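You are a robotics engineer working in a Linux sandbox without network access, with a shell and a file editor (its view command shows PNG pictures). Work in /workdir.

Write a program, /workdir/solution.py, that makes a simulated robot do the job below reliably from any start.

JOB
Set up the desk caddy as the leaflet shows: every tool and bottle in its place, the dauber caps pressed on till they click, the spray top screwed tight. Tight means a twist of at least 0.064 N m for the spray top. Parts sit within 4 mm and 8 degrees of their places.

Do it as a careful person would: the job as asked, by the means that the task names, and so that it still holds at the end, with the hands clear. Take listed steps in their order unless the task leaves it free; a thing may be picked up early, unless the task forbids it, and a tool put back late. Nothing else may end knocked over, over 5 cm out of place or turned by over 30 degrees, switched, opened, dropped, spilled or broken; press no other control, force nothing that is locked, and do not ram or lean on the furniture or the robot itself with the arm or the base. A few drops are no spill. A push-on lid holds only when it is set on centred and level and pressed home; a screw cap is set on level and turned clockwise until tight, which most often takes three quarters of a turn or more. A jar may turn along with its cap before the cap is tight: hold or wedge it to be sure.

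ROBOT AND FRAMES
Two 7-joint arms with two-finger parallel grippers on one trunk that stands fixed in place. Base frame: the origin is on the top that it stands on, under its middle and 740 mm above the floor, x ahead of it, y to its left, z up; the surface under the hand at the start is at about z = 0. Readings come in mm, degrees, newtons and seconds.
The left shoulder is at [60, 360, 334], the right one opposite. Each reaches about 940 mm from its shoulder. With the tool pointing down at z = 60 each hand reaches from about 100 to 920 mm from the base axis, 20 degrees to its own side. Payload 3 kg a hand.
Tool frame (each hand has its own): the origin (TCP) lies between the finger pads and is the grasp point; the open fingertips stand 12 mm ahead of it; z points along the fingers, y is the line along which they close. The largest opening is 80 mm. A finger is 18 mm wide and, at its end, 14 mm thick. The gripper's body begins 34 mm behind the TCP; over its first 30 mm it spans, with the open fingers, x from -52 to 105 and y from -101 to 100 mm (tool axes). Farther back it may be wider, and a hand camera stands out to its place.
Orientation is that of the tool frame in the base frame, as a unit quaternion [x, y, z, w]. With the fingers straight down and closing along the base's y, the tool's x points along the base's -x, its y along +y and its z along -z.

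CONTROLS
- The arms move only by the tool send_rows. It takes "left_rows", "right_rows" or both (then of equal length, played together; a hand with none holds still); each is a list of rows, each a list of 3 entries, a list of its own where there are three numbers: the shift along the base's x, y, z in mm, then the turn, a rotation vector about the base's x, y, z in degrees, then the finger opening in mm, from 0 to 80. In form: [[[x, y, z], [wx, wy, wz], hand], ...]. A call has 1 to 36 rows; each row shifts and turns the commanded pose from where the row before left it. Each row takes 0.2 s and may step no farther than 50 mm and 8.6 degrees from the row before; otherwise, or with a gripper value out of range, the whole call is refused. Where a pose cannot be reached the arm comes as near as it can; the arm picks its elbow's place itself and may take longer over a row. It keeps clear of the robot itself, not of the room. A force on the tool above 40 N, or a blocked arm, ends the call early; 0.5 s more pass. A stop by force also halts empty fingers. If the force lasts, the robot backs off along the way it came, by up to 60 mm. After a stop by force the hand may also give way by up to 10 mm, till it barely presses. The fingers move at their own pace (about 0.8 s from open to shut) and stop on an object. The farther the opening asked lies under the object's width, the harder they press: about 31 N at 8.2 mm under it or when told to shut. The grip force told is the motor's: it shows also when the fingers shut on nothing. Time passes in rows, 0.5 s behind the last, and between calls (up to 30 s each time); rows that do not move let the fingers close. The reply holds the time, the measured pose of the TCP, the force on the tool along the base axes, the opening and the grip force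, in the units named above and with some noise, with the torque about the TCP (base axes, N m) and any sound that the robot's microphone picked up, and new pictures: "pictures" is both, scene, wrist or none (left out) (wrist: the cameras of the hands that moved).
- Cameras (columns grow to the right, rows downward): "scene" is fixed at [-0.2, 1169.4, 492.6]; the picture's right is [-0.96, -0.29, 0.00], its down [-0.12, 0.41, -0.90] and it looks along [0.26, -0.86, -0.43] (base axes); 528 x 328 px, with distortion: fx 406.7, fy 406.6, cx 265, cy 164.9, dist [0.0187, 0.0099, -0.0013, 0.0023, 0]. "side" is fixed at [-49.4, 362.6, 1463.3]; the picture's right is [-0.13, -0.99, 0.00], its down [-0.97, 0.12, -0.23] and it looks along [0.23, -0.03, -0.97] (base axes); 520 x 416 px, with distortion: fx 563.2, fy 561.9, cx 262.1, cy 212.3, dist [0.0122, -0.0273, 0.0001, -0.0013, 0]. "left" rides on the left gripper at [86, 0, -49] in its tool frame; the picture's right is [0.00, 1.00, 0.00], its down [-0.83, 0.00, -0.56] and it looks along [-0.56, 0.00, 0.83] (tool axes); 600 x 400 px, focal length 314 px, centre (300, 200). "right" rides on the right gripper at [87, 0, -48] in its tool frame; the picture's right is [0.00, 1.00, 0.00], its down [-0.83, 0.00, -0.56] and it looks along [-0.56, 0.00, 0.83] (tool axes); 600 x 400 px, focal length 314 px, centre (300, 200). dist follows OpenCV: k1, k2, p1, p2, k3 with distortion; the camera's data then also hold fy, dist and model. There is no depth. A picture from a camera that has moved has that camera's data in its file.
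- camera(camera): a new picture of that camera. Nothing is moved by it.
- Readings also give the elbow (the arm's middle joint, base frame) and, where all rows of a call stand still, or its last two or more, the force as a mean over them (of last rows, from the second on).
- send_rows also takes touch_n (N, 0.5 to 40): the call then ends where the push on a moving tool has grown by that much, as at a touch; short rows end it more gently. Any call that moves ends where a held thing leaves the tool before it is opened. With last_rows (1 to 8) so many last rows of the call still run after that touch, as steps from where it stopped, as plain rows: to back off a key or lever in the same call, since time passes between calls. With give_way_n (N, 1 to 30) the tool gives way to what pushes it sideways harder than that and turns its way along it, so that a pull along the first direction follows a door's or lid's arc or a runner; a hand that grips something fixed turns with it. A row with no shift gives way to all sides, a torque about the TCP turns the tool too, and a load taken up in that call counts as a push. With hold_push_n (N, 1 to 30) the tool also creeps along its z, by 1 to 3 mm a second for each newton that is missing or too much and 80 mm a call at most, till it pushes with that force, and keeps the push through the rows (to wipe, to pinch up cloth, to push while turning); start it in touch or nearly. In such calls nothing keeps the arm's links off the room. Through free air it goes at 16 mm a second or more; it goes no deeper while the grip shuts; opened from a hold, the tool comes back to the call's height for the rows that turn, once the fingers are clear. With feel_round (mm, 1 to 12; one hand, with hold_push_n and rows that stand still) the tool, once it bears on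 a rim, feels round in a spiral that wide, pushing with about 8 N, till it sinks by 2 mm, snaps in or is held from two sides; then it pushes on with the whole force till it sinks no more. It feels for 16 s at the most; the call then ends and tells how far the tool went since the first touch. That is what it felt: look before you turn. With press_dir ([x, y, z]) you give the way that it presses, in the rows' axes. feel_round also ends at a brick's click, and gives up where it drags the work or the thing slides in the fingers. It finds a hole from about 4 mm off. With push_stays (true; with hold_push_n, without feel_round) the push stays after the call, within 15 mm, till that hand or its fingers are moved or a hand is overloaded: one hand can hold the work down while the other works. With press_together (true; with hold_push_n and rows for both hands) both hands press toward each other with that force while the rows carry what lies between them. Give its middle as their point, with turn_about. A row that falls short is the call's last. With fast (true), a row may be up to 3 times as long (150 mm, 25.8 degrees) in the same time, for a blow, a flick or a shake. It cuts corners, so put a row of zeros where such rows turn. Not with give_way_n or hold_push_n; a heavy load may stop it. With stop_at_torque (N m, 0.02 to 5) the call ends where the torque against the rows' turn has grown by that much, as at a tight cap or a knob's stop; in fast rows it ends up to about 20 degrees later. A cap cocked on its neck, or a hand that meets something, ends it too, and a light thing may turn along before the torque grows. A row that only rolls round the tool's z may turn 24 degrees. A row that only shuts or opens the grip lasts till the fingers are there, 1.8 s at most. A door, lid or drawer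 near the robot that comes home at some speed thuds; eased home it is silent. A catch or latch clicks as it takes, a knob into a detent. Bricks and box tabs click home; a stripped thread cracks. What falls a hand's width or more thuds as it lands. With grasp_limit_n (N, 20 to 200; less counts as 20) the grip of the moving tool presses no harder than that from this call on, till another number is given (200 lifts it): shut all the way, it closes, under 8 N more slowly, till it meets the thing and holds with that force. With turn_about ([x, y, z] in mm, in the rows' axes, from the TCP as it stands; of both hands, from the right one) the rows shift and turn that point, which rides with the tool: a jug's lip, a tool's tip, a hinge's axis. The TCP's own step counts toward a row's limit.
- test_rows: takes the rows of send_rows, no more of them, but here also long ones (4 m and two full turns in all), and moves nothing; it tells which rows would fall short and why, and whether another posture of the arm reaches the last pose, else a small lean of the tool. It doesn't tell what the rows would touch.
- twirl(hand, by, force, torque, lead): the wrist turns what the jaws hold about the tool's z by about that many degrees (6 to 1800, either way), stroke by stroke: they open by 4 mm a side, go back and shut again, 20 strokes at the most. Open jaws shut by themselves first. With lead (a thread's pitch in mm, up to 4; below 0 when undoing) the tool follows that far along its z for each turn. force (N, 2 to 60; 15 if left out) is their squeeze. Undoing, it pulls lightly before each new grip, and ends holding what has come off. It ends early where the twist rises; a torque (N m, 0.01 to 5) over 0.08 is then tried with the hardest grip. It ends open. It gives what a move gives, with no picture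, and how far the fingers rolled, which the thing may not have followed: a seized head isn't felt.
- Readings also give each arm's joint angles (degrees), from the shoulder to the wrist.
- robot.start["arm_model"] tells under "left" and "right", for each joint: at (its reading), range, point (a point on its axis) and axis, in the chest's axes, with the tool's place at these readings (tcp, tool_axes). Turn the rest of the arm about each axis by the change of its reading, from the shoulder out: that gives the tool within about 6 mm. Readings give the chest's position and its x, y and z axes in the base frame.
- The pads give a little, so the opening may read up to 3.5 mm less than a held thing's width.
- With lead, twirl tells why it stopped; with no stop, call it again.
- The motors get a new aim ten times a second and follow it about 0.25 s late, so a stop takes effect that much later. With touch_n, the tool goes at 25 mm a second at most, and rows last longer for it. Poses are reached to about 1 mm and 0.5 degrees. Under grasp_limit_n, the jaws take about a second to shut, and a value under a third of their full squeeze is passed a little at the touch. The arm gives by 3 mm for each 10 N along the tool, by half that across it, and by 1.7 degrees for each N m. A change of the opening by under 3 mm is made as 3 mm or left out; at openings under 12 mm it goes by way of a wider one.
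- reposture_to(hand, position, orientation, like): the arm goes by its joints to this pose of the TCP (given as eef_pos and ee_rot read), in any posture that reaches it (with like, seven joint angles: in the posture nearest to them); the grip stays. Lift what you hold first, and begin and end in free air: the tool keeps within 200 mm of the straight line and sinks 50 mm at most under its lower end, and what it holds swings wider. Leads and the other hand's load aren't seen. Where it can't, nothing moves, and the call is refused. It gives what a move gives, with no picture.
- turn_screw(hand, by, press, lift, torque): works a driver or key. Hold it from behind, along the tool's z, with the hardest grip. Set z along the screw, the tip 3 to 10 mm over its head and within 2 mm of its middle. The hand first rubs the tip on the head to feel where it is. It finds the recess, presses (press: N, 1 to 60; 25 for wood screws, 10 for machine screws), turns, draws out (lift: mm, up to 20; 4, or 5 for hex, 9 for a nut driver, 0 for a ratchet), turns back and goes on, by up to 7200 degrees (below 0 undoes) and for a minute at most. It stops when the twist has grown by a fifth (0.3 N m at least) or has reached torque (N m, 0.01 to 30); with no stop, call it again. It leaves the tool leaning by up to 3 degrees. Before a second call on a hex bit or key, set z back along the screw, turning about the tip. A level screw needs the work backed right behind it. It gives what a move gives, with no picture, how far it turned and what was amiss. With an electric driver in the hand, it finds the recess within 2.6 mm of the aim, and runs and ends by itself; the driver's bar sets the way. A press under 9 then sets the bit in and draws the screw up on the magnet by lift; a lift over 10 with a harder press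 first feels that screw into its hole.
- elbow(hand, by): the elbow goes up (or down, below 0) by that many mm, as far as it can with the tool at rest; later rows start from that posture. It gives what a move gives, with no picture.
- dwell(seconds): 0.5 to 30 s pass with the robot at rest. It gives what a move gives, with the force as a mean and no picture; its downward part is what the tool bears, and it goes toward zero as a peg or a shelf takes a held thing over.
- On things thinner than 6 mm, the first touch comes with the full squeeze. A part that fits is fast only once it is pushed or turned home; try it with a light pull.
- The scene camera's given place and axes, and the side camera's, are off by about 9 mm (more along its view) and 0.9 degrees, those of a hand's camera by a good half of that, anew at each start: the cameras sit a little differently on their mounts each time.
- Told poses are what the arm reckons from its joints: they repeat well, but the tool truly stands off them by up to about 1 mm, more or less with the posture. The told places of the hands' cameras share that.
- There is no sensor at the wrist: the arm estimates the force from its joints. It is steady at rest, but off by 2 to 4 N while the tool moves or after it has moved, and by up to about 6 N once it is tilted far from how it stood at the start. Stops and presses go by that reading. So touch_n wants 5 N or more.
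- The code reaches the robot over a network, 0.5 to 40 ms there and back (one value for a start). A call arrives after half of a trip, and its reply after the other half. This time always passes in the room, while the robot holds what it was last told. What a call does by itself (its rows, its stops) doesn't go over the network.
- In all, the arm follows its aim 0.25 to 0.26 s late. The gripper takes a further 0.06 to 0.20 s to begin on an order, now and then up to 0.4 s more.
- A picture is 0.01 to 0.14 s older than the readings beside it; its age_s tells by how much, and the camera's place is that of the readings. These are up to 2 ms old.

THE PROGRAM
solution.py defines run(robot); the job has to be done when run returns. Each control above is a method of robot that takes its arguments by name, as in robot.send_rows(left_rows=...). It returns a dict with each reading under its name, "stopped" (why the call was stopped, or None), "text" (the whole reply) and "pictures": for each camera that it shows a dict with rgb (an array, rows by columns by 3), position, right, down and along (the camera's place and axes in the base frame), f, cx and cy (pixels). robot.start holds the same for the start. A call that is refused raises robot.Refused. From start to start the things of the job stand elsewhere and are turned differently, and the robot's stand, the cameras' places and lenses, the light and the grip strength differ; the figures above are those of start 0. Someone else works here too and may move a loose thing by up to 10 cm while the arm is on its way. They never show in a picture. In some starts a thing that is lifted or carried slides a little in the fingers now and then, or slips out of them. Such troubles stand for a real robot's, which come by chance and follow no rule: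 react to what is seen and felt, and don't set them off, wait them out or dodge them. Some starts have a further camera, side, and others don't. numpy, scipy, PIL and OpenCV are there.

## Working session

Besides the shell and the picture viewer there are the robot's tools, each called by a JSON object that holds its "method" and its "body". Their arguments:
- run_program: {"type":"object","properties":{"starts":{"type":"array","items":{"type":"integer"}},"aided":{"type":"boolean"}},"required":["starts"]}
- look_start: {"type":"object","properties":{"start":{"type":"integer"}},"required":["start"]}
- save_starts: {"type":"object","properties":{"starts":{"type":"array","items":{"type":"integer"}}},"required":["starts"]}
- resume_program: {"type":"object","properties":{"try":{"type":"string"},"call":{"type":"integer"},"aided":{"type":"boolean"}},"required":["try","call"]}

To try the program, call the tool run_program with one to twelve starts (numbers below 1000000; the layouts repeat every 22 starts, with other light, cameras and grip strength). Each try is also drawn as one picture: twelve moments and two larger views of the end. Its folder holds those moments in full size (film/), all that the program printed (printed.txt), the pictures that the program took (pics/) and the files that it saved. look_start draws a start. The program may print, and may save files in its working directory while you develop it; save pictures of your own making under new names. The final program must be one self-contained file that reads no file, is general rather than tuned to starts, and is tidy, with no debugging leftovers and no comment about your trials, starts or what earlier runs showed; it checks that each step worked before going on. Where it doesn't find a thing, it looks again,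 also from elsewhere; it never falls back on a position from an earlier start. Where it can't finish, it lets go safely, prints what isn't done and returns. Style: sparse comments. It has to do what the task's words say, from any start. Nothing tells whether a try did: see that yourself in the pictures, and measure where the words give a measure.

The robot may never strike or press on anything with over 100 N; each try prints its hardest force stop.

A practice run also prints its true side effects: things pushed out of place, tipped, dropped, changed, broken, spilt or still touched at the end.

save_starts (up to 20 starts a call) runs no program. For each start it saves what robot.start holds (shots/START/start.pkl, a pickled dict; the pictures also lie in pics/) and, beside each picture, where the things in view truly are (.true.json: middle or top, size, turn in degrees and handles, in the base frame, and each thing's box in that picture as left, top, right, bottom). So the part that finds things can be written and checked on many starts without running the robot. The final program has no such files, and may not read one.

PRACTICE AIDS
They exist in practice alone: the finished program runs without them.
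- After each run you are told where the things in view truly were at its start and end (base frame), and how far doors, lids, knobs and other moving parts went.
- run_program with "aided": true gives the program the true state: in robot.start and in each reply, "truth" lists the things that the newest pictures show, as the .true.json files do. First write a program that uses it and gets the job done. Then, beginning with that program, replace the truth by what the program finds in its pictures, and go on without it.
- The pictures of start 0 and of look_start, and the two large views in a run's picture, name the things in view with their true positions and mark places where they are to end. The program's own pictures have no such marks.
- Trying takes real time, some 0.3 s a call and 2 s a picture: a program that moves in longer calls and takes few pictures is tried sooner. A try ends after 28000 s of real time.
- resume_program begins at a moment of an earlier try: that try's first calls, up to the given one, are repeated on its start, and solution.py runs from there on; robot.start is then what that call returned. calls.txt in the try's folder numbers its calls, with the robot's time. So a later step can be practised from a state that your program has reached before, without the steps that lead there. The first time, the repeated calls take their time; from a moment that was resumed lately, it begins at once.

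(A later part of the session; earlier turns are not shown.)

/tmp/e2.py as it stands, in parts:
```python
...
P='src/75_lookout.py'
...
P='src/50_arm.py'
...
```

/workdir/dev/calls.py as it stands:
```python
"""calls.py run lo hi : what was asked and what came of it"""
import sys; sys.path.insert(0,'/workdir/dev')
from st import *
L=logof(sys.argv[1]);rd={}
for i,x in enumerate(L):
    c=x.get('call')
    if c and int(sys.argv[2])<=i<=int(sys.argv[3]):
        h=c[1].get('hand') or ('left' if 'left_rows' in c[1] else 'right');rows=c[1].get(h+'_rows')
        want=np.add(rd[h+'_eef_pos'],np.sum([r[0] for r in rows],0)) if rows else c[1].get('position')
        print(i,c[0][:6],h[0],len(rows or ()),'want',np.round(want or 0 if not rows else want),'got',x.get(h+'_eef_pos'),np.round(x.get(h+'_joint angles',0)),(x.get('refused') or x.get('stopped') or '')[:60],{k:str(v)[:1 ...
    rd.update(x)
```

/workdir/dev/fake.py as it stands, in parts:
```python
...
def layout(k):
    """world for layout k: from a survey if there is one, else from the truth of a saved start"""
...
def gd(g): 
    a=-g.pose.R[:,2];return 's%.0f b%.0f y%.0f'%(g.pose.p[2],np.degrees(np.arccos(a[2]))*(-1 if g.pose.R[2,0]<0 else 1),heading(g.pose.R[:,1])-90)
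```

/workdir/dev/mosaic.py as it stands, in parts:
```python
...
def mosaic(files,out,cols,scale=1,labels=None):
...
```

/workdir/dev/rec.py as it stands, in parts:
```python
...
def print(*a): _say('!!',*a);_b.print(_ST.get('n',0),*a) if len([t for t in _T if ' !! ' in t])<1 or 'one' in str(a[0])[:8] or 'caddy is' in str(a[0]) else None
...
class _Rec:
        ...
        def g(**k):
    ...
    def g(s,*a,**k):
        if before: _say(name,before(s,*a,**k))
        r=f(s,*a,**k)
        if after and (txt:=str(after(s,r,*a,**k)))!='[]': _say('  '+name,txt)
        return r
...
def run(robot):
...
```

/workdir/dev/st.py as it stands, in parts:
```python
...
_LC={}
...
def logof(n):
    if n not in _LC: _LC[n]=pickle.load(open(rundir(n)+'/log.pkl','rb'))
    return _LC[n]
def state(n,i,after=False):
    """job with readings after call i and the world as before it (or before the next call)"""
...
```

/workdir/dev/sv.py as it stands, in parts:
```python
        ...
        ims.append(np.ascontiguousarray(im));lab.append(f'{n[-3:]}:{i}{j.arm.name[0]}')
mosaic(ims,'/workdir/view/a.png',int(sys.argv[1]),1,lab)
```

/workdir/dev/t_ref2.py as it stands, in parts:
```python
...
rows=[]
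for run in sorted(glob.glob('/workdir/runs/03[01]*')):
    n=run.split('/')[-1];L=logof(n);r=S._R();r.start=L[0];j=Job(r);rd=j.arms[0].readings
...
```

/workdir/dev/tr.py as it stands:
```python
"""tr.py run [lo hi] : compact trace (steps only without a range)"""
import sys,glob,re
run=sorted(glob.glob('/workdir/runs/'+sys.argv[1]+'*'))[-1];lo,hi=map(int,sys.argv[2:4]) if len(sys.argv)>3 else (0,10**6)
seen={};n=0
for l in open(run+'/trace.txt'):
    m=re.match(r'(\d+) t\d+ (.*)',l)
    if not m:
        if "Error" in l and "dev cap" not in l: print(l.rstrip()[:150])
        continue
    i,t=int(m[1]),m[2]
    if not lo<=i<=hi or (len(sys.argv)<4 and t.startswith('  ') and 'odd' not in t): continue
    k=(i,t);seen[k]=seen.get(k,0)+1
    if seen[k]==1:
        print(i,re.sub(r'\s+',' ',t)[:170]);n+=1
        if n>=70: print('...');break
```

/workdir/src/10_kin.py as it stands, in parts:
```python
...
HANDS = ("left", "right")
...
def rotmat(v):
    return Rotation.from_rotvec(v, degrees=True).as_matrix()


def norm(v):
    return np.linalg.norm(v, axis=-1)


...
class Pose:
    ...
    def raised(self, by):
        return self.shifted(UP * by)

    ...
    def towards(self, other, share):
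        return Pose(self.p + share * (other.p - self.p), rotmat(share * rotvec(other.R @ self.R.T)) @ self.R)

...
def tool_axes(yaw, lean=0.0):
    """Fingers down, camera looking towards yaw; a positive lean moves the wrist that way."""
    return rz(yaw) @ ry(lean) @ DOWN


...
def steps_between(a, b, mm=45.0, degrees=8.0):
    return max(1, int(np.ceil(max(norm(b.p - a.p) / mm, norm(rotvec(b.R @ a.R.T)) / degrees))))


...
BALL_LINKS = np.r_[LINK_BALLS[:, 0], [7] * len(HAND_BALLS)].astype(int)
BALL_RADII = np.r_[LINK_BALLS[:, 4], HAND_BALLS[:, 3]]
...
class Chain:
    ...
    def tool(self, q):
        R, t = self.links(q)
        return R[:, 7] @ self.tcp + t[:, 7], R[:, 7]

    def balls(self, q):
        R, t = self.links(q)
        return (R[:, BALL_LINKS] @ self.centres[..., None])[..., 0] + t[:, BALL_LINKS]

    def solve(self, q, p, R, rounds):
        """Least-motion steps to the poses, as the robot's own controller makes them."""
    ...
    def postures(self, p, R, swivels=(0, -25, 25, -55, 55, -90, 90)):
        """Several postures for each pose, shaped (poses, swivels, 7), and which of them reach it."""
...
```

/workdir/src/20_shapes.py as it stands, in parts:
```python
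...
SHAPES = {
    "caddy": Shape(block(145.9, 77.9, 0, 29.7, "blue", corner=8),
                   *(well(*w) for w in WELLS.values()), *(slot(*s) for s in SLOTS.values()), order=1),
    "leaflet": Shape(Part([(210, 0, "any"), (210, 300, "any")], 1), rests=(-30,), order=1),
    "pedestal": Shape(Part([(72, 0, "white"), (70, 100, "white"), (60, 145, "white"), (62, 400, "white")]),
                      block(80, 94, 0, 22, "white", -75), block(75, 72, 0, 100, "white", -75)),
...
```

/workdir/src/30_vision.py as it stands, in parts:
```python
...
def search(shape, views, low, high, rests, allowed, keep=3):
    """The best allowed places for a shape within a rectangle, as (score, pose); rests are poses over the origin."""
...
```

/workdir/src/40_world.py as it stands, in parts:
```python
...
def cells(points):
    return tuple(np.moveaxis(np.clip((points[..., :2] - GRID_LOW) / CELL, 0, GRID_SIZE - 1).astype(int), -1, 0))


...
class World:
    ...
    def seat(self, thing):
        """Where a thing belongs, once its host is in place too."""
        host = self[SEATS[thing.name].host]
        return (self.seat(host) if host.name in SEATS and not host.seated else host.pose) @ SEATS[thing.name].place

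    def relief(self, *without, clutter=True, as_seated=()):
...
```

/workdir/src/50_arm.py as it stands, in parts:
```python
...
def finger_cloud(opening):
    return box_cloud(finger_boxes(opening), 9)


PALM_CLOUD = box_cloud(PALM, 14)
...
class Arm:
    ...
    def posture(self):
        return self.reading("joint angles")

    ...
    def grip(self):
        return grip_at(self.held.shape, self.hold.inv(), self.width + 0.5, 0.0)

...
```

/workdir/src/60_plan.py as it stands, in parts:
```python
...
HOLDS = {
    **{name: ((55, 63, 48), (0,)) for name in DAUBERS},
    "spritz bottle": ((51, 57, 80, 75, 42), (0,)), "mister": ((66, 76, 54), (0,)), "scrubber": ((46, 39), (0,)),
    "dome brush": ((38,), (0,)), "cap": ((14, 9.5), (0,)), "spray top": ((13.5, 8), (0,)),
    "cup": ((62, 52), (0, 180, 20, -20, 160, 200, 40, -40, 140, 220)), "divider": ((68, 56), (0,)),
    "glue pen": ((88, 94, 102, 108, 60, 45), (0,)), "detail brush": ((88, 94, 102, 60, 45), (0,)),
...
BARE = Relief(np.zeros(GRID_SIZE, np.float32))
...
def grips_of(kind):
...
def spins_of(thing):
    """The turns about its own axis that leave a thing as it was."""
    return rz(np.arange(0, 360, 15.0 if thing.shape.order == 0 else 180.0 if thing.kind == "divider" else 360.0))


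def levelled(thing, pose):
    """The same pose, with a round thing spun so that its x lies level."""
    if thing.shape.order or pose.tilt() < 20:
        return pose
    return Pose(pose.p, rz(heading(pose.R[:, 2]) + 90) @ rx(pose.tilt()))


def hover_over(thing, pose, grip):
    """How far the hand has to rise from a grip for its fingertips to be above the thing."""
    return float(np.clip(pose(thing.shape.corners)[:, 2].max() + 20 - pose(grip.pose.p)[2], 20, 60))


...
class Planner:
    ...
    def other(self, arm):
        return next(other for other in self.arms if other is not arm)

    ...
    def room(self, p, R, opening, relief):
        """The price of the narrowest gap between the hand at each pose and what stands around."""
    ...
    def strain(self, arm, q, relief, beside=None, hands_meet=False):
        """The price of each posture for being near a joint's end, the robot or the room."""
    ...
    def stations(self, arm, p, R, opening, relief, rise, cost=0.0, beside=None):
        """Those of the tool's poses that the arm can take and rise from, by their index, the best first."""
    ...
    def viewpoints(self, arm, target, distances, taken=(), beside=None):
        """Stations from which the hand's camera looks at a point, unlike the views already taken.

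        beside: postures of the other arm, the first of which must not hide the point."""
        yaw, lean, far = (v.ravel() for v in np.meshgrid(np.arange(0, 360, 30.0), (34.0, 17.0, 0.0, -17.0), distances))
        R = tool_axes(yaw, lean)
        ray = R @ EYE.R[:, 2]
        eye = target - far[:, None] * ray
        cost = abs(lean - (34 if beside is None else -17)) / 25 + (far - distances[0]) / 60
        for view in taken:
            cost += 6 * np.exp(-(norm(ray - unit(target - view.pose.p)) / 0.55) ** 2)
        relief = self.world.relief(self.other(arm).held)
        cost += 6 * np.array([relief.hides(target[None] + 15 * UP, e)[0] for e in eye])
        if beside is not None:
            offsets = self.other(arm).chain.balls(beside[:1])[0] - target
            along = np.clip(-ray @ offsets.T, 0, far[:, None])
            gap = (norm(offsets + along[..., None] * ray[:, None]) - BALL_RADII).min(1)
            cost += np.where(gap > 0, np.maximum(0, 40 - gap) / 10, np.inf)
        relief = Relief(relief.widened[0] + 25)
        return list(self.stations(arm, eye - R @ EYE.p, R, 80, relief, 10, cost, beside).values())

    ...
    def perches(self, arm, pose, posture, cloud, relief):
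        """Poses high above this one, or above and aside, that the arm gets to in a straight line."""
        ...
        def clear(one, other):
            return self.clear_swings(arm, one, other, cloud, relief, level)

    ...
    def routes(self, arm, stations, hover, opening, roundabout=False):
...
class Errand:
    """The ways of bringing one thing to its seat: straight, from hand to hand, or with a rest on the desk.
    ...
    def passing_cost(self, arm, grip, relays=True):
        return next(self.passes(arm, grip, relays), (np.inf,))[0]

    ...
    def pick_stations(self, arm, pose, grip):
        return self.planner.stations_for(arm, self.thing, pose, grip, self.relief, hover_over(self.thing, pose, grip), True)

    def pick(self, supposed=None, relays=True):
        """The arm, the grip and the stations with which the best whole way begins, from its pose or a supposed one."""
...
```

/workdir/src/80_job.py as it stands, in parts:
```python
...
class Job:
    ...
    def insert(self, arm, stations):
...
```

```bash
cd /workdir && ls shots/9/pics 2>/dev/null || ls shots/9; cat dev/mosaic.py | head -20; cat dev/t_plan.py; cat dev/t_stuck.py; cat dev/fake.py
```

```text
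000_left.json
000_left.png
000_left.true.json
000_right.json
000_right.png
000_right.true.json
000_scene.json
000_scene.png
000_scene.true.json
000_side.json
000_side.png
000_side.true.json
import sys,cv2,numpy as np
def mosaic(files,out,cols,scale=1,labels=None):
    ims=[cv2.imread(f) if isinstance(f,str) else f for f in files]
    ims=[i if i is not None else np.zeros((10,10,3),np.uint8) for i in ims]
    if scale!=1: ims=[cv2.resize(i,None,fx=scale,fy=scale,interpolation=cv2.INTER_CUBIC if scale>1 else cv2.INTER_AREA) for i in ims]
    h=max(i.shape[0] for i in ims);w=max(i.shape[1] for i in ims)
    rows=(len(ims)+cols-1)//cols
    M=np.zeros((rows*h,cols*w,3),np.uint8)
    for k,i in enumerate(ims):
        r,c=divmod(k,cols);M[r*h:r*h+i.shape[0],c*w:c*w+i.shape[1]]=i
        if labels: cv2.putText(M,str(labels[k]),(c*w+4,r*h+16),0,0.55,(0,0,255),2)
    cv2.imwrite(out,M)
if __name__=='__main__':
    mosaic(sys.argv[4:],sys.argv[1],int(sys.argv[2]),float(sys.argv[3]),[f.split('/')[-1][:-4] for f in sys.argv[4:]])
import sys; sys.path.insert(0,'/workdir/dev')
from fake import *
for k in ([int(a) for a in sys.argv[1].split(',')] if sys.argv[1]!='all' else range(22)):
    W,arms,P=layout(k);out=[];t0=time.time()
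    for n in ORDER:
        th=W[n];seat=seat_of(W,n)
        if th.pose is not None:
            E=Errand(P,th,seat);c,arm,g,st=E.pick()
            if arm is None: out.append(f'{n}:NONE[{E.within_reach()},{len(E.takers(arms[0]))},{len(E.takers(arms[1]))}]')
            elif c>9:
                d=E.seating_cost(arm,g);way='d' if abs(g.cost+.7+st[0].cost+d-c)<.01 else 'rest' if abs(g.cost+.7+st[0].cost+E.resting_cost(g)-c)<.01 else 'pass'
                out.append(f'{n[:5]}:{arm.name[0]} {way} {c:.0f}'+(f' ({gd(g)} p{st[0].cost:.0f} d{d:.0f})' if len(sys.argv)>2 else ''))
        th.pose=seat
    print(k,W['caddy'].pose.p[:2].round(),'%.0fs'%(time.time()-t0),' | '.join(out),flush=True)
import sys; sys.path.insert(0,'/workdir/dev')
from st import *
for a in sys.argv[1:]:
    n,i,h=a.split(':');j=state(n,int(i),True);arm=j.arms[HANDS.index(h)];P=j.planner
    print('==',a,arm.pose.p.round(),arm.posture.round(),'held',arm.held and arm.held.name,'other',P.other(arm).pose.p.round())
    relief,cloud=j.world.relief(arm.held),arm.cloud(None)[::2]
    print('strain now',P.strain(arm,arm.posture[None],relief,P.other(arm).posture),'slack',arm.chain.slack(arm.posture[None]),'low',len(P.low_routes(arm,[arm.berth],0,cloud,relief)),'perches',[(p.p.round(),q.round()) for p,q in P.perches(arm,arm.pose,arm.posture,cloud,relief)][:2],'high',P.high_route(arm,arm.berth,0,cloud,relief,False) is not None)
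    for r in P.routes(arm,[arm.berth],0,None)[:3]: print('  route %.1f'%r.cost,len(r.swings))
from v import *
from hl import MODEL
class FakeRobot:
    class Refused(Exception): pass
    start={'arm_model':MODEL,'chest position':[0,0,334.]}
def setq(arm,q):
    p,R=arm.chain.tool(q[None]);arm.readings.update({arm.name+'_eef_pos':p[0],arm.name+'_ee_rot':Rotation.from_matrix(R[0]).as_quat(),arm.name+'_joint angles':q,arm.name+'_width':80})
def layout(k):
    """world for layout k: from a survey if there is one, else from the truth of a saved start"""
    rd={};arms=[Arm(h,FakeRobot,rd) for h in HANDS]
    for a in arms: setq(a,a.berth.posture)
    W=World([a.chain.shoulder for a in arms]);W.clutter[:]=0
    run=[r for r in SURV if int(r[-2:])%22==k]
    if run:
        for n,a in pickle.load(open(run[0]+'/found2.pkl','rb')).items(): W[n].pose=Pose(*a)
        W.clutter=np.kron(pickle.load(open(run[0]+'/clutter.pkl','rb')),np.ones((5,5),np.float32));W.clutter[:180]=0
    else:
        import json
        T={}
        for s in (k,k+22):
            for f in glob.glob(f'/workdir/shots/{s}/**/*.true.json',recursive=True):
                d=json.load(open(f));d=d['things'] if isinstance(d,dict) else d
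                T.update(truth_poses({'truth':[{**t,'centre':t.get('centre',t.get('middle'))} for t in d if 'yaw' in t]}))
        for n,q in T.items(): W['first cap' if n=='cap' else n].pose=q
        n=[n for n in STANDS['rack'] if n in T][0];W['rack'].pose=(T[n]@STANDS['rack'][n].inv()).at_height(0)
        for n,o in STANDS['rack'].items(): W[n].pose=W['rack'].pose@o
        if 'divider' in T: W['holder'].pose=T['divider'].at_height(0)
        W['leaflet'].pose=Pose((548,T['caddy'].p[1]+10,0),rz(-90)@rx(-30))
    W.wall=W['leaflet'].pose(W['leaflet'].shape.corners)[:,0].max()
    return W,arms,Planner(W,arms)
def seat_of(W,n): return W.seat(W[n])
ORDER=tuple(SEATS)
def gd(g): 
    a=-g.pose.R[:,2];return 's%.0f b%.0f y%.0f'%(g.pose.p[2],np.degrees(np.arccos(a[2]))*(-1 if g.pose.R[2,0]<0 else 1),heading(g.pose.R[:,1])-90)
```

```bash
cd /workdir && ls -d runs/00[89]* | sed 's/.*start//' | awk '{printf "%s(L%d) ",$1,$1%22}'; cat > dev/top.py <<'E'
"""top.py cols run[:i] ...: relief maps, x up, y to the left"""
import sys; sys.path.insert(0,'/workdir/dev')
from st import *
import st
def topmap(W,sc=1.0):
    H=W.relief().widened[0];K=W.relief(clutter=False).widened[0]
    im=np.dstack([np.clip(K*2.2+(K>0)*70,0,255)]*3).astype(np.uint8);im[(H>K+1)]=(0,60,130)
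    (x0,y0),(x1,y1)=cells(np.array([-100.,-620])),cells(np.array([760.,820]))
    im=np.ascontiguousarray(im[x0:x1,y0:y1][::-1,::-1])
    for t in W.things.values():
        if t.pose is not None and not t.seated and t.name not in('leaflet','holder','rack'):
            x,y=cells(t.centre);cv2.putText(im,t.name[:3],(int(y1-y)-10,int(x1-x)),0,.38,(0,255,255),1)
    return cv2.resize(im,None,fx=sc,fy=sc,interpolation=cv2.INTER_AREA)
if __name__=='__main__':
    ims=[]
    for a in sys.argv[2:]:
        n,_,i=a.partition(':');L=logof(n)
        i=int(i) if i else next(i for i,x in enumerate(L) if x.get('world') and x['world']['things']['divider'][0])
        ims.append(topmap(state(n,i).world));st._LC.clear()
    mosaic(ims,'/workdir/view/a.png',int(sys.argv[1]),1,sys.argv[2:])
E
python dev/top.py 2 031_start221 031_start228 031_start229 031_start230
```

```text
46(L2) 44(L0) 45(L1) 48(L4) 50(L6) 52(L8) 54(L10) 56(L12) 57(L13) 60(L16) 63(L19) 65(L21) 
```

View /workdir/view/a.png

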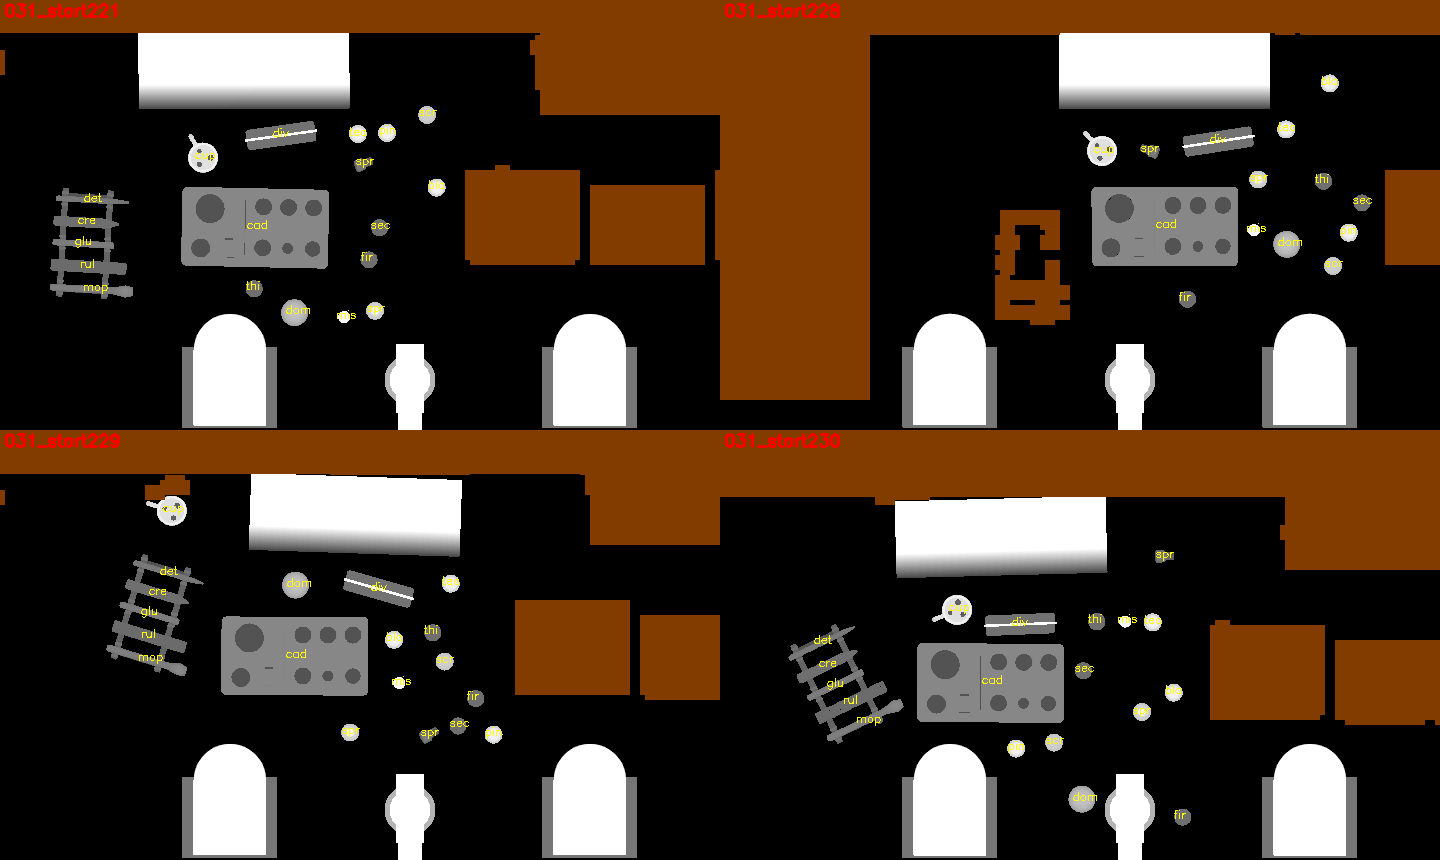

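```bash
cd /workdir && python dev/tr.py 031_start221 59 200 | cut -c1-130 | awk '/test row/{k=$0; sub(/^[0-9]+ test row [0-9]+ /,"",k); print $1, substr(k,10,70); next} {print}' | head -60
```

```text
59  calibrate [[-5.4, -1.8, -8.7, 0.3, -0.2, -0.0], [5.2, 2.7, -7.1, -0.2, 0.3, -0.1]][304.6 309.6 -0. ] y-91.2 t0
59  find rack [273. 650. -0.] y176.5 t0 0.60
59  find holder [488.8 258.1 0. ] y-82.0 t0 0.67
59  find cup [444.7 413.8 0. ] y-149.6 t0 0.64
59  find black dauber [384.7 -53.3 0. ] y0.0 t0 0.55
59  find teal dauber [492. 104.4 0. ] y0.0 t0 0.57
59  find pink dauber [494.1 45.7 0. ] y0.0 t0 0.62
59  find spritz bottle [138.3 69.9 0. ] y0.0 t0 0.57
59  find mister [126. 131.6 0. ] y-0.0 t0 0.73
59  find scrubber [530.2 -34.3 0. ] y-0.0 t0 0.73
59  find dome brush [134.7 230.9 0. ] y0.0 t0 0.52
59  find first cap [240.2 82. 0. ] y-0.0 t0 0.81
59  find second cap [304.6 60.9 0. ] y-0.0 t0 0.80
59  find third cap [182.4 311.5 0. ] y0.0 t0 0.80
59  find spray top [427.1 107. 15. ] y20.5 t105 0.64
59 set_aside third cap
59 take third cap right s22 b-15 y0 c8.3 at [182.4 311.5 0. ] y0.0 t0
61  travel left [204. 755. 380.] c0.0 q[-70, -24, 0, 136, 0, 68, 0]
67 row 2, 3 (row 2: the arm would meet the robot's body; short by 62.0 mm
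68 row 10, 11, 12, 13, 14, 16, 17 (row 10: the arm would meet the robot's
69 row 14 (row 14: the arm would meet the robot's body; short by 10.0 mm 
70 row 14, 15, 16, 17 (row 14: the arm would meet the robot's body; short
75 row 2, 3 (row 2: the arm would meet the robot's body; short by 58.0 mm
76 row 12, 16, 17 (row 12: the arm would meet the robot's body; short by 
77 row 14 (row 14: the arm would meet the robot's body; short by 10.0 mm 
78 row 14, 15, 16, 17 (row 14: the arm would meet the robot's body; short
83 row 2, 3 (row 2: the arm would meet the robot's body; short by 65.0 mm
84 row 10, 11, 12, 13, 14, 16, 17 (row 10: the arm would meet the robot's
85 row 14 (row 14: the arm would meet the robot's body; short by 12.0 mm 
86 row 14, 15, 16, 17 (row 14: the arm would meet the robot's body; short
91 row 2, 3 (row 2: the arm would meet the robot's body; short by 66.0 mm
92 row 10, 11, 12, 13, 14, 16, 17 (row 10: the arm would meet the robot's
93 row 14 (row 14: the arm would meet the robot's body; short by 10.0 mm 
94 row 14, 15, 16, 17 (row 14: the arm would meet the robot's body; short
99 row 2, 3 (row 2: the arm would meet the robot's body; short by 66.0 mm
99 !! third cap: the right hand finds no way there
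99 set_aside dome brush
99 take dome brush right s38 b-15 y0 c1.9 at [134.7 230.9 0. ] y0.0 t0
101  travel right [134. 232. 77.] c1.1 q[65, 30, 17, 125, 5, 15, -46]
102  sight dome brush [ 0.4 -0.6 0. ] -0.0 0.41
102  find dome brush [135.2 230.3 0. ] y-0.0 t0 0.39
102  find dome brush [155.8 323. 16.9] y30.4 t72 0.14
102  find dome brush None 0.00
102  find dome brush [ 87.5 299.5 46.9] y30.1 t72 0.10
102  find dome brush [ 42.6 253.3 30.9] y92.9 t72 0.28
102  find dome brush [ 49.8 259.1 22.9] y94.1 t72 0.13
103  feel False left [-0.3 -0.8 -0.1] F[-2. -1. 1.]
105  hold [1.9 0. 0.2] [-0. 0.1 0. ] like 0.80 own w 50.4 
105 put_down dome brush right [160. 220. 0.] y0.0 t0
107  travel right [160. 218. 78.] c0.0 q[68, 28, 12, 128, 7, 10, -34]
108  hold [2. 0.1 0.3] [-0.1 0. 0. ] like 0.71 own w 50.4 
109  feel True left [-0.4 0.1 5.3] F[ 0. -2. 1.]
111  find dome brush [158. 219.5 0. ] y0.0 t0 0.34
111  find dome brush [177.9 281.2 16.9] y-5.7 t72 0.20
111  find dome brush None 0.00
111 seek dome brush
113  travel right [195. 198. 241.] c0.1 q[78, 10, -9, 123, 47, 52, 67]
116  travel right [258. 48. 217.] c2.5 q[84, -9, -22, 150, 22, 31, -76]
117  find dome brush [158.7 219.1 0. ] y0.0 t0 0.53
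117  find dome brush [125.1 247. 16.9] y55.3 t72 0.29
```

```bash
cd /workdir && cat > /tmp/a.py <<'E'
import sys; sys.path.insert(0,'/workdir/dev')
from st import *
L=logof('031_start221')
for i in (67,68,69,70): print(i,{k:v for k,v in L[i].items() if k not in('world','pictures','truth','text','call') and 'left_' not in k and 'right_' not in k and 'chest' not in k},'\n')
E
python /tmp/a.py | cut -c1-900; cat dev/t_near.py
```

```text
67 {'stopped': None, 'right hand would fall short': "row 2, 3 (row 2: the arm would meet the robot's body; short by 62.0 mm and 0.0 degrees; no clear posture reaches the last pose from here; it does with the tool turned by [0.0, 15.0, 0.0] degrees about the base axes)"} 

68 {'stopped': None, 'right hand would fall short': "row 10, 11, 12, 13, 14, 16, 17 (row 10: the arm would meet the robot's body; short by 9.0 mm and 1.0 degrees; no clear posture reaches the last pose from here; it does with the tool turned by [-7.0, 13.0, 3.0] degrees about the base axes)"} 

69 {'stopped': None, 'right hand would fall short': "row 14 (row 14: the arm would meet the robot's body; short by 10.0 mm and 1.0 degrees; no clear posture reaches the last pose from here; it does with the tool turned by [-7.0, 13.0, 3.0] degrees about the base axes)"} 

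70 {'stopped': None, 'right hand would fall short': "row 14, 15, 16, 17 (row 14: the arm would meet the robot's body; short by 10.0 mm and 0.0 degrees; no clear posture reaches the last pose from here; it does with the tool turned by [-7.0, 13.0, 3.0] degrees about the base axes)"} 

"""near misses: k:name[:seat]"""
import sys; sys.path.insert(0,'/workdir/dev')
from fake import *
for a in sys.argv[1:]:
    k,name,*w=a.split(':');W,arms,P=layout(int(k))
    for n in ORDER:
        if n.startswith(name): break
        W[n].pose=seat_of(W,n)
    th=W[n];rel=W.relief(th);pose=seat_of(W,n) if w else levelled(th,th.pose);print('==',k,n,pose(th.shape.centre).round())
    for arm in arms:
        o=P.other(arm);out=[];nroom=0
        for g in grips_of(th.kind):
            R=pose.R@spins_of(th);p,R=pose.p+R@g.pose.p,R@g.pose.R;room=P.room(p,R,g.opening,rel)
            if not w: room[abs(R[:,2,1])>.3]=np.inf
            i=np.flatnonzero(np.isfinite(room));nroom+=len(i)
            if not len(i): continue
            q,ok=arm.chain.postures(p[i],R[i]);ii=np.repeat(i,ok.sum(1));q=q[ok]
            if not len(q): continue
            b=arm.chain.balls(q);t=o.chain.balls(o.far_berth.posture[None])
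            own=ball_gaps(b,b,BALL_LINKS>=5,BALL_LINKS<=2);oth=np.minimum(ball_gaps(b,t,(BALL_LINKS>=3)&~IN_HAND,BALL_LINKS>=0)-20,ball_gaps(b,t,IN_HAND,BALL_LINKS>=0)-10);sl=arm.chain.slack(q)
            env=np.full(len(q),999.)
            for size,margin in ((BALL_RADII<50,54),(BALL_RADII>=50,66)):
                kk=size&(BALL_LINKS>=4)&~IN_HAND;env=np.minimum(env,(b[:,kk,2]-.9*BALL_RADII[kk]-rel.height(b[:,kk],margin)).min(1))
            m=np.minimum(np.minimum(own,oth),np.minimum(env,10*(sl-1.5)));j=m.argmax()
            out.append((m[j],'%s room%.0f own%.0f oth%.0f env%.0f sl%.0f q%s'%(gd(g),room[ii[j]],own[j],oth[j],env[j],sl[j],q[j].round().astype(int).tolist())))
        print(' ',arm.name,'room',nroom,'ik',len(out),[s for _,s in sorted(out,reverse=True)[:2]])
```

```bash
cd /workdir && cat > /tmp/a.py <<'E'
import sys; sys.path.insert(0,'/workdir/dev')
from st import *
import st,re
rows_=[];seen=set()
for run in sorted(glob.glob('runs/03[01]*')+glob.glob('runs/029*')):
    n=run.split('/')[-1];L=logof(n);j=None;rd={}
    for i,x in enumerate(L):
        rd.update(x)
        k=[k for k in x if 'would fall short' in k]
        if not k or not ('body' in x[k[0]] or 'other arm' in x[k[0]] or 'itself' in x[k[0]]): continue
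        j=j or state(n,i);h=k[0].split()[0];a=j.arms[HANDS.index(h)];o=j.planner.other(a);a.readings.update({k:v for k,v in rd.items() if k!='pictures'})
        m=re.search(r'\(row (\d+): the arm would meet (.*?); short by (\S+) mm and (\S+)',x[k[0]])
        if not m: continue
        r=int(m[1]);R=x['call'][1][h+'_rows'];P=[a.pose]
        for s,w,_ in R[:r]: P.append(Pose(P[-1].p+s,rotmat(w)@P[-1].R))
        share=max(0,1-max(float(m[3])/max(norm(P[-1].p-P[-2].p),1e-3),0));P[-1]=P[-2].towards(P[-1],share)
        q=a.posture[None]
        for u,v in pairwise(P):
            for s in np.linspace(0,1,steps_between(u,v,40,8)+1)[1:]:
                t=u.towards(v,s);q,ok=a.chain.solve(q,t.p[None],t.R[None],3)
        key=(n,tuple((P[-1].p/15).round()))
        if key in seen or not ok[0]: continue
        seen.add(key)
        b=a.chain.balls(q)[0];t=o.chain.balls(o.posture[None])[0];g=norm(b[:,None]-t)-BALL_RADII[:,None]-BALL_RADII;u=np.unravel_index(g.argmin(),g.shape)
        f=BALL_LINKS>=5;g2=(norm(b[:,None]-b)-BALL_RADII[:,None]-BALL_RADII)[f][:,BALL_LINKS<=2];u2=np.unravel_index(g2.argmin(),g2.shape)
        cl=P[-1](np.vstack([PALM_CLOUD,finger_cloud(80)]));ms=SHAPES['mast'].points[::9];dm=norm(cl[::2,None]-ms).min();dmb=(norm(b[:,None]-ms).min(1)-BALL_RADII)
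        print(n[-3:],i,h[0],m[2][4:10],P[-1].p.round(),'oth %.0f (%d,%d)'%(g.min(),*u),'own %.0f (%d,%d)'%(g2.min(),np.flatnonzero(f)[u2[0]],u2[1]),'mast %.0f ball %.0f (%d)'%(dm,dmb.min(),dmb.argmin()))
    st._LC.clear()
E
python /tmp/a.py 2>&1 | sed 's/  */ /g' | awk 'NR<=60'
```

```text
220 143 l other [457. 377. 266.] oth -9 (5,19) own 169 (15,8) mast 497 ball 226 (1)
220 144 l other [470. 369. 295.] oth -11 (5,19) own 177 (15,8) mast 524 ball 226 (1)
220 145 l other [463. 350. 295.] oth -12 (5,19) own 175 (15,8) mast 504 ball 226 (1)
220 146 l other [505. 431. 295.] oth -7 (5,19) own 189 (15,8) mast 603 ball 226 (1)
221 67 r robot' [178. 276. 92.] oth 34 (19,6) own 224 (15,8) mast 179 ball 187 (26)
221 69 r robot' [194. 308. 89.] oth 31 (19,6) own 231 (15,8) mast 206 ball 187 (11)
221 75 r robot' [181. 292. 96.] oth 34 (19,6) own 224 (15,8) mast 188 ball 190 (26)
221 76 r robot' [181. 294. 96.] oth 33 (19,6) own 225 (15,8) mast 189 ball 192 (26)
221 85 r robot' [196. 307. 88.] oth 36 (19,6) own 231 (15,8) mast 206 ball 194 (11)
221 139 r other [181. 294. 99.] oth 23 (19,6) own 216 (15,8) mast 186 ball 165 (11)
221 141 r robot' [196. 306. 75.] oth 28 (19,6) own 223 (15,8) mast 198 ball 158 (11)
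221 142 r other [198. 308. 75.] oth 26 (19,6) own 223 (15,8) mast 200 ball 154 (11)
221 163 r robot' [205. 347. 66.] oth 38 (25,0) own 245 (15,8) mast 245 ball 210 (11)
221 164 r robot' [205. 349. 81.] oth 42 (25,0) own 245 (15,8) mast 248 ball 212 (11)
221 169 r robot' [189. 318. 98.] oth 35 (32,3) own 234 (15,8) mast 215 ball 217 (26)
223 134 l robot' [ 184. -243. 39.] oth 30 (22,4) own 212 (15,8) mast 138 ball 128 (12)
223 164 r other [265. 27. 288.] oth 56 (32,22) own 119 (15,8) mast 209 ball 143 (19)
223 165 r other [211. 37. 298.] oth 78 (26,20) own 122 (15,8) mast 145 ball 83 (19)
223 166 r other [365. 23. 285.] oth 20 (26,22) own 140 (15,8) mast 289 ball 226 (1)
224 202 r robot' [181. 290. 97.] oth 40 (27,2) own 229 (15,8) mast 192 ball 200 (26)
224 205 r robot' [177. 265. 154.] oth 19 (27,4) own 224 (15,8) mast 198 ball 210 (26)
224 206 r robot' [180. 285. 114.] oth 29 (26,3) own 206 (15,8) mast 195 ball 158 (17)
224 222 r robot' [176. 264. 119.] oth 16 (27,3) own 224 (15,8) mast 190 ball 199 (26)
228 134 r other [208. -44. 249.] oth 53 (32,20) own 98 (15,8) mast 131 ball 99 (19)
228 135 r other [ 223. -128. 283.] oth 73 (32,20) own 83 (15,8) mast 190 ball 185 (19)
228 136 r other [217. -36. 235.] oth 48 (32,20) own 99 (15,8) mast 131 ball 94 (19)
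228 137 r other [225. -33. 222.] oth 43 (32,20) own 98 (15,8) mast 137 ball 101 (19)
228 138 r other [215. -93. 236.] oth 64 (32,20) own 79 (15,8) mast 158 ball 149 (19)
228 142 r other [232. -52. 222.] oth 50 (32,20) own 87 (15,8) mast 138 ball 98 (19)
228 155 r other [232. -52. 267.] oth 67 (32,20) own 95 (15,8) mast 149 ball 104 (19)
229 594 l other [122. 630. 333.] oth 24 (5,19) own 113 (15,8) mast 545 ball 161 (11)
229 595 l other [183. 635. 334.] oth 22 (5,19) own 123 (15,8) mast 573 ball 183 (10)
229 600 l other [121. 631. 372.] oth 24 (5,19) own 127 (15,8) mast 548 ball 156 (11)
229 601 l other [120. 635. 365.] oth 24 (5,19) own 124 (15,8) mast 550 ball 156 (11)
229 602 l other [183. 634. 374.] oth 22 (5,19) own 135 (15,8) mast 577 ball 177 (10)
229 615 l other [ 47. 628. 361.] oth 25 (5,19) own 116 (15,8) mast 520 ball 122 (11)
229 620 l other [124. 638. 367.] oth 23 (5,19) own 123 (15,8) mast 550 ball 151 (11)
229 627 l other [167. 641. 377.] oth 19 (5,19) own 130 (15,8) mast 567 ball 161 (10)
229 637 l other [-11. 623. 379.] oth 29 (9,17) own 124 (15,8) mast 506 ball 117 (11)
229 642 l other [ 67. 638. 385.] oth 26 (5,19) own 127 (15,8) mast 535 ball 136 (11)
229 647 l other [ 72. 631. 382.] oth 25 (5,19) own 123 (15,8) mast 529 ball 127 (11)
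229 714 l other [437. 209. 297.] oth 26 (5,19) own 166 (15,8) mast 408 ball 209 (12)
230 266 r robot' [215. 265. 93.] oth 27 (26,2) own 218 (15,8) mast 191 ball 173 (11)
231 137 l robot' [ 108. -229. 97.] oth 40 (32,3) own 179 (15,8) mast 86 ball 82 (30)
231 153 l robot' [ 108. -223. 71.] oth 39 (25,0) own 189 (15,8) mast 94 ball 97 (27)
231 155 l robot' [ 116. -228. 94.] oth 41 (22,6) own 190 (15,8) mast 106 ball 103 (13)
231 157 l robot' [ 19. -176. 270.] oth 21 (26,7) own 167 (15,8) mast 65 ball 64 (27)
231 195 l other [ 297. -331. 127.] oth 50 (20,6) own 246 (15,8) mast 287 ball 137 (12)
231 199 l other [ 283. -324. 127.] oth 41 (20,6) own 242 (15,8) mast 272 ball 122 (12)
231 201 l other [ 314. -331. 141.] oth 70 (20,6) own 248 (15,8) mast 303 ball 166 (12)
231 202 l other [ 304. -336. 144.] oth 59 (27,6) own 248 (15,8) mast 314 ball 172 (12)
231 236 l other [ 300. -314. 127.] oth 55 (20,6) own 247 (15,8) mast 286 ball 140 (12)
231 238 l other [ 316. -321. 127.] oth 67 (20,6) own 251 (15,8) mast 302 ball 149 (12)
231 239 l other [ 271. -306. 127.] oth 35 (21,6) own 242 (15,8) mast 261 ball 124 (12)
231 242 l other [ 323. -327. 142.] oth 75 (20,6) own 254 (15,8) mast 318 ball 162 (12)
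231 243 l other [ 323. -327. 145.] oth 72 (27,6) own 253 (15,8) mast 330 ball 168 (12)
```

```bash
cd /workdir && python dev/tr.py 031_start230 630 650 | cut -c1-170; python dev/calls.py 031_start230 632 644 v | cut -c1-330; python dev/t_near.py 10:mop 10:mop:seat | cut -c1-400
```

```text
631  travel right [295. 312. 225.] c1.1 q[64, 28, 7, 101, 5, 35, -24]
634  travel right [440. 304. 299.] c3.2 q[47, 47, 17, 56, 4, 79, -92]
635  hold [ 0.2 1.1 -1.5] [-0.1 0. 0.1] like 0.70 wit2 w 8.4 
635  sight caddy [-0.3 0.1 0. ] -0.1 0.63
635  aim [ -2.2 0. -91.3] [ 0. 0.4 -0. ] False
636  feel True left [-0.3 0.3 3.5] F[-1. -2. -0.]
638 take mop brush left s51 b-75 y0 c27.2 at [142.1 604.3 20. ] y-154.1 t90
644  travel right [ 204. -754. 380.] c0.0 q[-68, -24, -2, 137, -1, 68, 1]
644 !! mop brush: the left hand finds no way there
644 !! mop brush: no hand gets at it
644 take creaser left s60 b-75 y90 c15.6 at [261.4 663.1 16.5] y-154.1 t90
645 Traceback (most recent call last):
632 send_r r 2 want [295. 312. 225.] got [295.3, 312.0, 225.1] [ 64.  28.   7. 101.   5.  35. -24.]  {}
633 test_r r 17 want [441. 303. 300.] got None 0  {'every row is in reach': ''}
634 send_r r 16 want [441. 303. 300.] got [440.0, 303.7, 299.1] [ 47.  47.  17.  56.   4.  79. -92.]  {}
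635 send_r r 2 want [440. 304. 299.] got [439.9, 303.7, 299.2] [ 47.  47.  17.  56.   4.  79. -92.]  {}
636 send_r l 30 want [294. 390. 101.] got [293.6, 390.1, 105.0] [  26.   18.  -51.  151.   39.   82. -181.] stopped in row 29 (left hand): the force on the tool changed {}
637 send_r l 1 want [294. 390. 105.] got [293.5, 390.1, 104.9] [  25.   18.  -50.  151.   38.   82. -180.]  {}
638 send_r l 6 want [294. 390. 165.] got [293.5, 390.1, 164.8] [  26.   -0.  -56.  154.   26.   83. -166.]  {}
639 test_r r 1 want [395. 226. 420.] got None 0  {'every row is in reach': ''}
640 send_r r 4 want [395. 226. 420.] got [395.0, 225.1, 420.0] [ 40.  23.  20.  77.   9.  81. -93.]  {}
641 repost r 0 want [ 415. -158.  383.] got [414.8, -158.8, 382.7] [ 18. -27.  11. 138.   2.  69. -46.]  {}
642 repost r 0 want [ 204. -755.  420.] got [203.6, -755.0, 420.1] [-68. -25.  -2. 131.  -1.  74.   0.]  {}
643 test_r r 3 want [ 204. -755.  380.] got None 0  {'every row is in reach': ''}
644 send_r r 2 want [ 204. -755.  380.] got [203.7, -754.1, 380.0] [-68. -24.  -2. 137.  -1.  68.   1.]  {}
== 10 mop brush [178. 530.  20.]
  left room 153 ik 53 ['s52 b-75 y0 room8 own41 oth552 env89 sl7 q[-59, 10, -10, 167, -128, 12, -4]', 's51 b-75 y0 room8 own40 oth552 env85 sl9 q[-45, 13, -21, 165, -133, 10, 4]']
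  right room 153 ik 0 []
== 10 mop brush [303. 362. 100.]
  left room 239 ik 106 ['s109 b-52 y0 room3 own132 oth515 env136 sl25 q[-55, 15, 64, 149, -26, 80, -178]', 's109 b52 y0 room3 own131 oth485 env136 sl24 q[-42, 10, 53, 150, -22, 78, -2]']
  right room 239 ik 94 ['s121 b-52 y0 room1 own253 oth147 env148 sl44 q[55, 55, 9, 71, 51, 65, -116]', 's118 b-52 y0 room8 own253 oth146 env149 sl44 q[55, 55, 10, 71, 51, 65, -116]']
```

```bash
cd /workdir && cat > /tmp/a.py <<'E'
import sys; sys.path.insert(0,'/workdir/dev')
from st import *
from fake import gd
j=state('031_start230',644,False);l,r=j.arms;P=j.planner;W=j.world;th=W['mop brush']
print(l.pose.p,l.posture)
E=Errand(P,th,W.seat(th));pk=E.pick();print(pk.cost,gd(pk.grip),[(round(s.cost,1),s.tool.p.round(),s.posture.round()) for s in pk.stations])
relief,cloud=W.relief(),l.cloud(pk.grip.opening)[::2]
s=pk.stations[0];h=hover_over(th,th.pose,pk.grip)
print('perches',[(p.p.round(),q.round()) for p,q in P.perches(l,s.tool.raised(h),s.posture,cloud,relief)])
print('mine',[(p.p.round(),q.round()) for p,q in P.perches(l,l.pose,l.posture,cloud,relief)])
print('berth',P.routes(l,[l.berth],0,None)[:1] and 'ok')
pose=levelled(th,th.pose)
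for g in E.grips:
    ss=E.pick_stations(l,pose,g)
    if ss and g.cost<4: print(gd(g),'%.1f %.1f'%(g.cost,ss[0].cost),ss[0].posture.round(),'pass %.1f'%E.passing_cost(l,g))
E
python /tmp/a.py | cut -c1-300 | head -40
```

```text
[293.4 390.2 164.7] [  26.5   -0.2  -55.6  153.9   26.5   83.1 -166.4]
27.200039559525262 s51 b-75 y0 [(np.float64(11.2), array([164., 558.,  24.]), array([ -44.,   13.,  -22.,  165., -134.,    9.,    5.]))]
perches []
mine [(array([293., 390., 420.]), array([  17.,  -39.,  -42.,  141.,   20.,  112., -128.])), (array([293., 390., 360.]), array([  17.,  -35.,  -45.,  146.,   17.,  105., -134.])), (array([293., 390., 300.]), array([  19.,  -29.,  -49.,  151.,   15.,   97., -141.])), (array([293., 390., 240.]), array
berth ok
s51 b-75 y0 3.9 11.2 [ -44.   13.  -22.  165. -134.    9.    5.] pass 12.0
```

```bash
cd /workdir && cat > /tmp/a.py <<'E'
import sys; sys.path.insert(0,'/workdir/dev')
from st import *
from fake import gd
j=state('031_start230',644,False);l,r=j.arms;P=j.planner;W=j.world;th=W['mop brush']
print(l.chain.low,l.chain.high)
HOLDS['mop brush']=((88,70,50,37),(0,));grips_of.cache_clear()
E=Errand(P,th,W.seat(th));pose=levelled(th,th.pose);rel=E.relief;rng=np.random.default_rng(0);out=[]
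for g in E.grips:
    R=pose.R@spins_of(th);p,R=pose.p+R@g.pose.p,R@g.pose.R;room=P.room(p,R,g.opening,rel)+np.where(abs(R[:,2,1])>.3,np.inf,0)
    for k in np.flatnonzero(np.isfinite(room)):
        N=150;q=rng.uniform(l.chain.low,l.chain.high,(N,7));q,ok=l.chain.solve(q,np.tile(p[k],(N,1)),np.tile(R[k],(N,1,1)),30);q=q[ok]
        q0,ok0=l.chain.postures(p[k:k+1],R[k:k+1]);s0=P.strain(l,q0[ok0],rel).min() if ok0.any() else np.inf
        if len(q):
            s=P.strain(l,q,rel)
            if np.isfinite(s.min()): out.append((s.min(),s0,gd(g),room[k],q[s.argmin()].round()))
for o in sorted(out,key=lambda o:o[0])[:12]: print('%.1f seeds %.1f'%o[:2],*o[2:])
print(len(out),sum(np.isfinite(o[1]) for o in out))
E
OMP_NUM_THREADS=1 python /tmp/a.py | cut -c1-300 | head -40
```

```text
[-164.  -99. -164.    6. -164.  -33. -209.] [164.  99. 164. 174. 164. 179. 119.]
0.5 seeds inf s50 b90 y0 3.0 [-59.  20.   8. 156. 147.  -5. -82.]
0.5 seeds inf s50 b-90 y0 3.0 [ -63.   18.  -11.  157. -146.   -6.    9.]
0.6 seeds inf s50 b-90 y0 3.0 [-58.  20.   8. 157. 143.  -5. 102.]
0.6 seeds inf s50 b90 y0 3.0 [-62.  18.  12. 157. 144.  -6. -79.]
0.6 seeds inf s50 b-90 y0 1.0 [ -61.   18.  -13.  157. -145.   -7.    7.]
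0.8 seeds inf s70 b90 y0 8.0 [-51.  19.   6. 158. 146.  -3. -76.]
0.8 seeds inf s70 b90 y0 0.0 [ -59.   17.  -10.  159. -148.   -6. -166.]
0.9 seeds inf s50 b90 y0 3.0 [-58.  18.  10. 159. 135.  -5. -68.]
0.9 seeds inf s50 b90 y0 1.0 [ -61.   18.  -12.  156. -149.   -7. -168.]
0.9 seeds inf s50 b-90 y0 3.0 [ -67.   18.  -10.  159. -135.   -5.   -6.]
1.0 seeds inf s70 b-90 y0 8.0 [ -66.   18.   -7.  160. -139.   -3.    2.]
1.1 seeds inf s50 b-82 y0 8.0 [ -53.   17.  -16.  160. -144.    2.   12.]
157 45
```

```bash
cd /workdir && cat > dev/t_seeds.py <<'E'
import sys; sys.path.insert(0,'/workdir/dev')
from fake import *
W,arms,P=layout(0);l=arms[0];c=l.chain;rng=np.random.default_rng(0);N=1500
r=rng.uniform(130,620,N);b=rng.uniform(-110,70,N);p=c.shoulder*(1,1,0)+np.c_[r*np.cos(np.radians(b)),r*np.sin(np.radians(b)),rng.uniform(15,330,N)**1.0]
R=tool_axes(rng.uniform(0,360,N),rng.uniform(-55,55,N))
def best(q,ok):
    s=np.full(ok.shape,np.inf);s[ok]=P.strain(l,q[ok],BARE);return s
M=60;q=rng.uniform(c.low,c.high,(N*M,7));q,ok=c.solve(q,np.repeat(p,M,0),np.repeat(R,M,0),30);ref=best(q.reshape(N,M,7),ok.reshape(N,M))
qb=q.reshape(N,M,7)[np.arange(N),ref.argmin(1)];ref=ref.min(1)
pickle.dump((p,R,ref,qb,r),open('/tmp/seeds.pkl','wb'))
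s=best(*c.postures(p,R)).min(1);good=ref<2
for lo,hi in((130,200),(200,260),(260,330),(330,450),(450,620)):
    k=(r>lo)&(r<hi);print(lo,k.sum(),'good',(good&k).sum(),'found',(good&k&(s<ref+1.5)).sum())
miss=good&~(s<ref+1.5);print(qb[miss][:14].round().astype(int))
E
OMP_NUM_THREADS=1 python dev/t_seeds.py
```

```text
130 213 good 15 found 15
200 166 good 44 found 38
260 218 good 124 found 107
330 356 good 327 found 290
450 547 good 489 found 457
[[  28   76  -70  135   39   53   92]
 [  54   22   37  150  -67   70 -188]
 [ -21   19   31  153  133  -21   -1]
 [ -19  -14   64  157  138    3 -118]
 [ -12  -10    4  152  137   -3 -134]
 [ -32  -74  108  129  149   33  100]
 [ -28    9   27  151  123   15   28]
 [ -21   26   64  148  -63   76 -188]
 [  13   77  -80  110   35   75   95]
 [  52  -23   14  162  155  -17   51]
 [-130  -20  108  151  112   -1  -68]
 [ 136   67  -87  115   16   78   97]
 [  18  -70   80  130   23   85   92]
 [  72   25  -82  156  132  -15  -58]]
```

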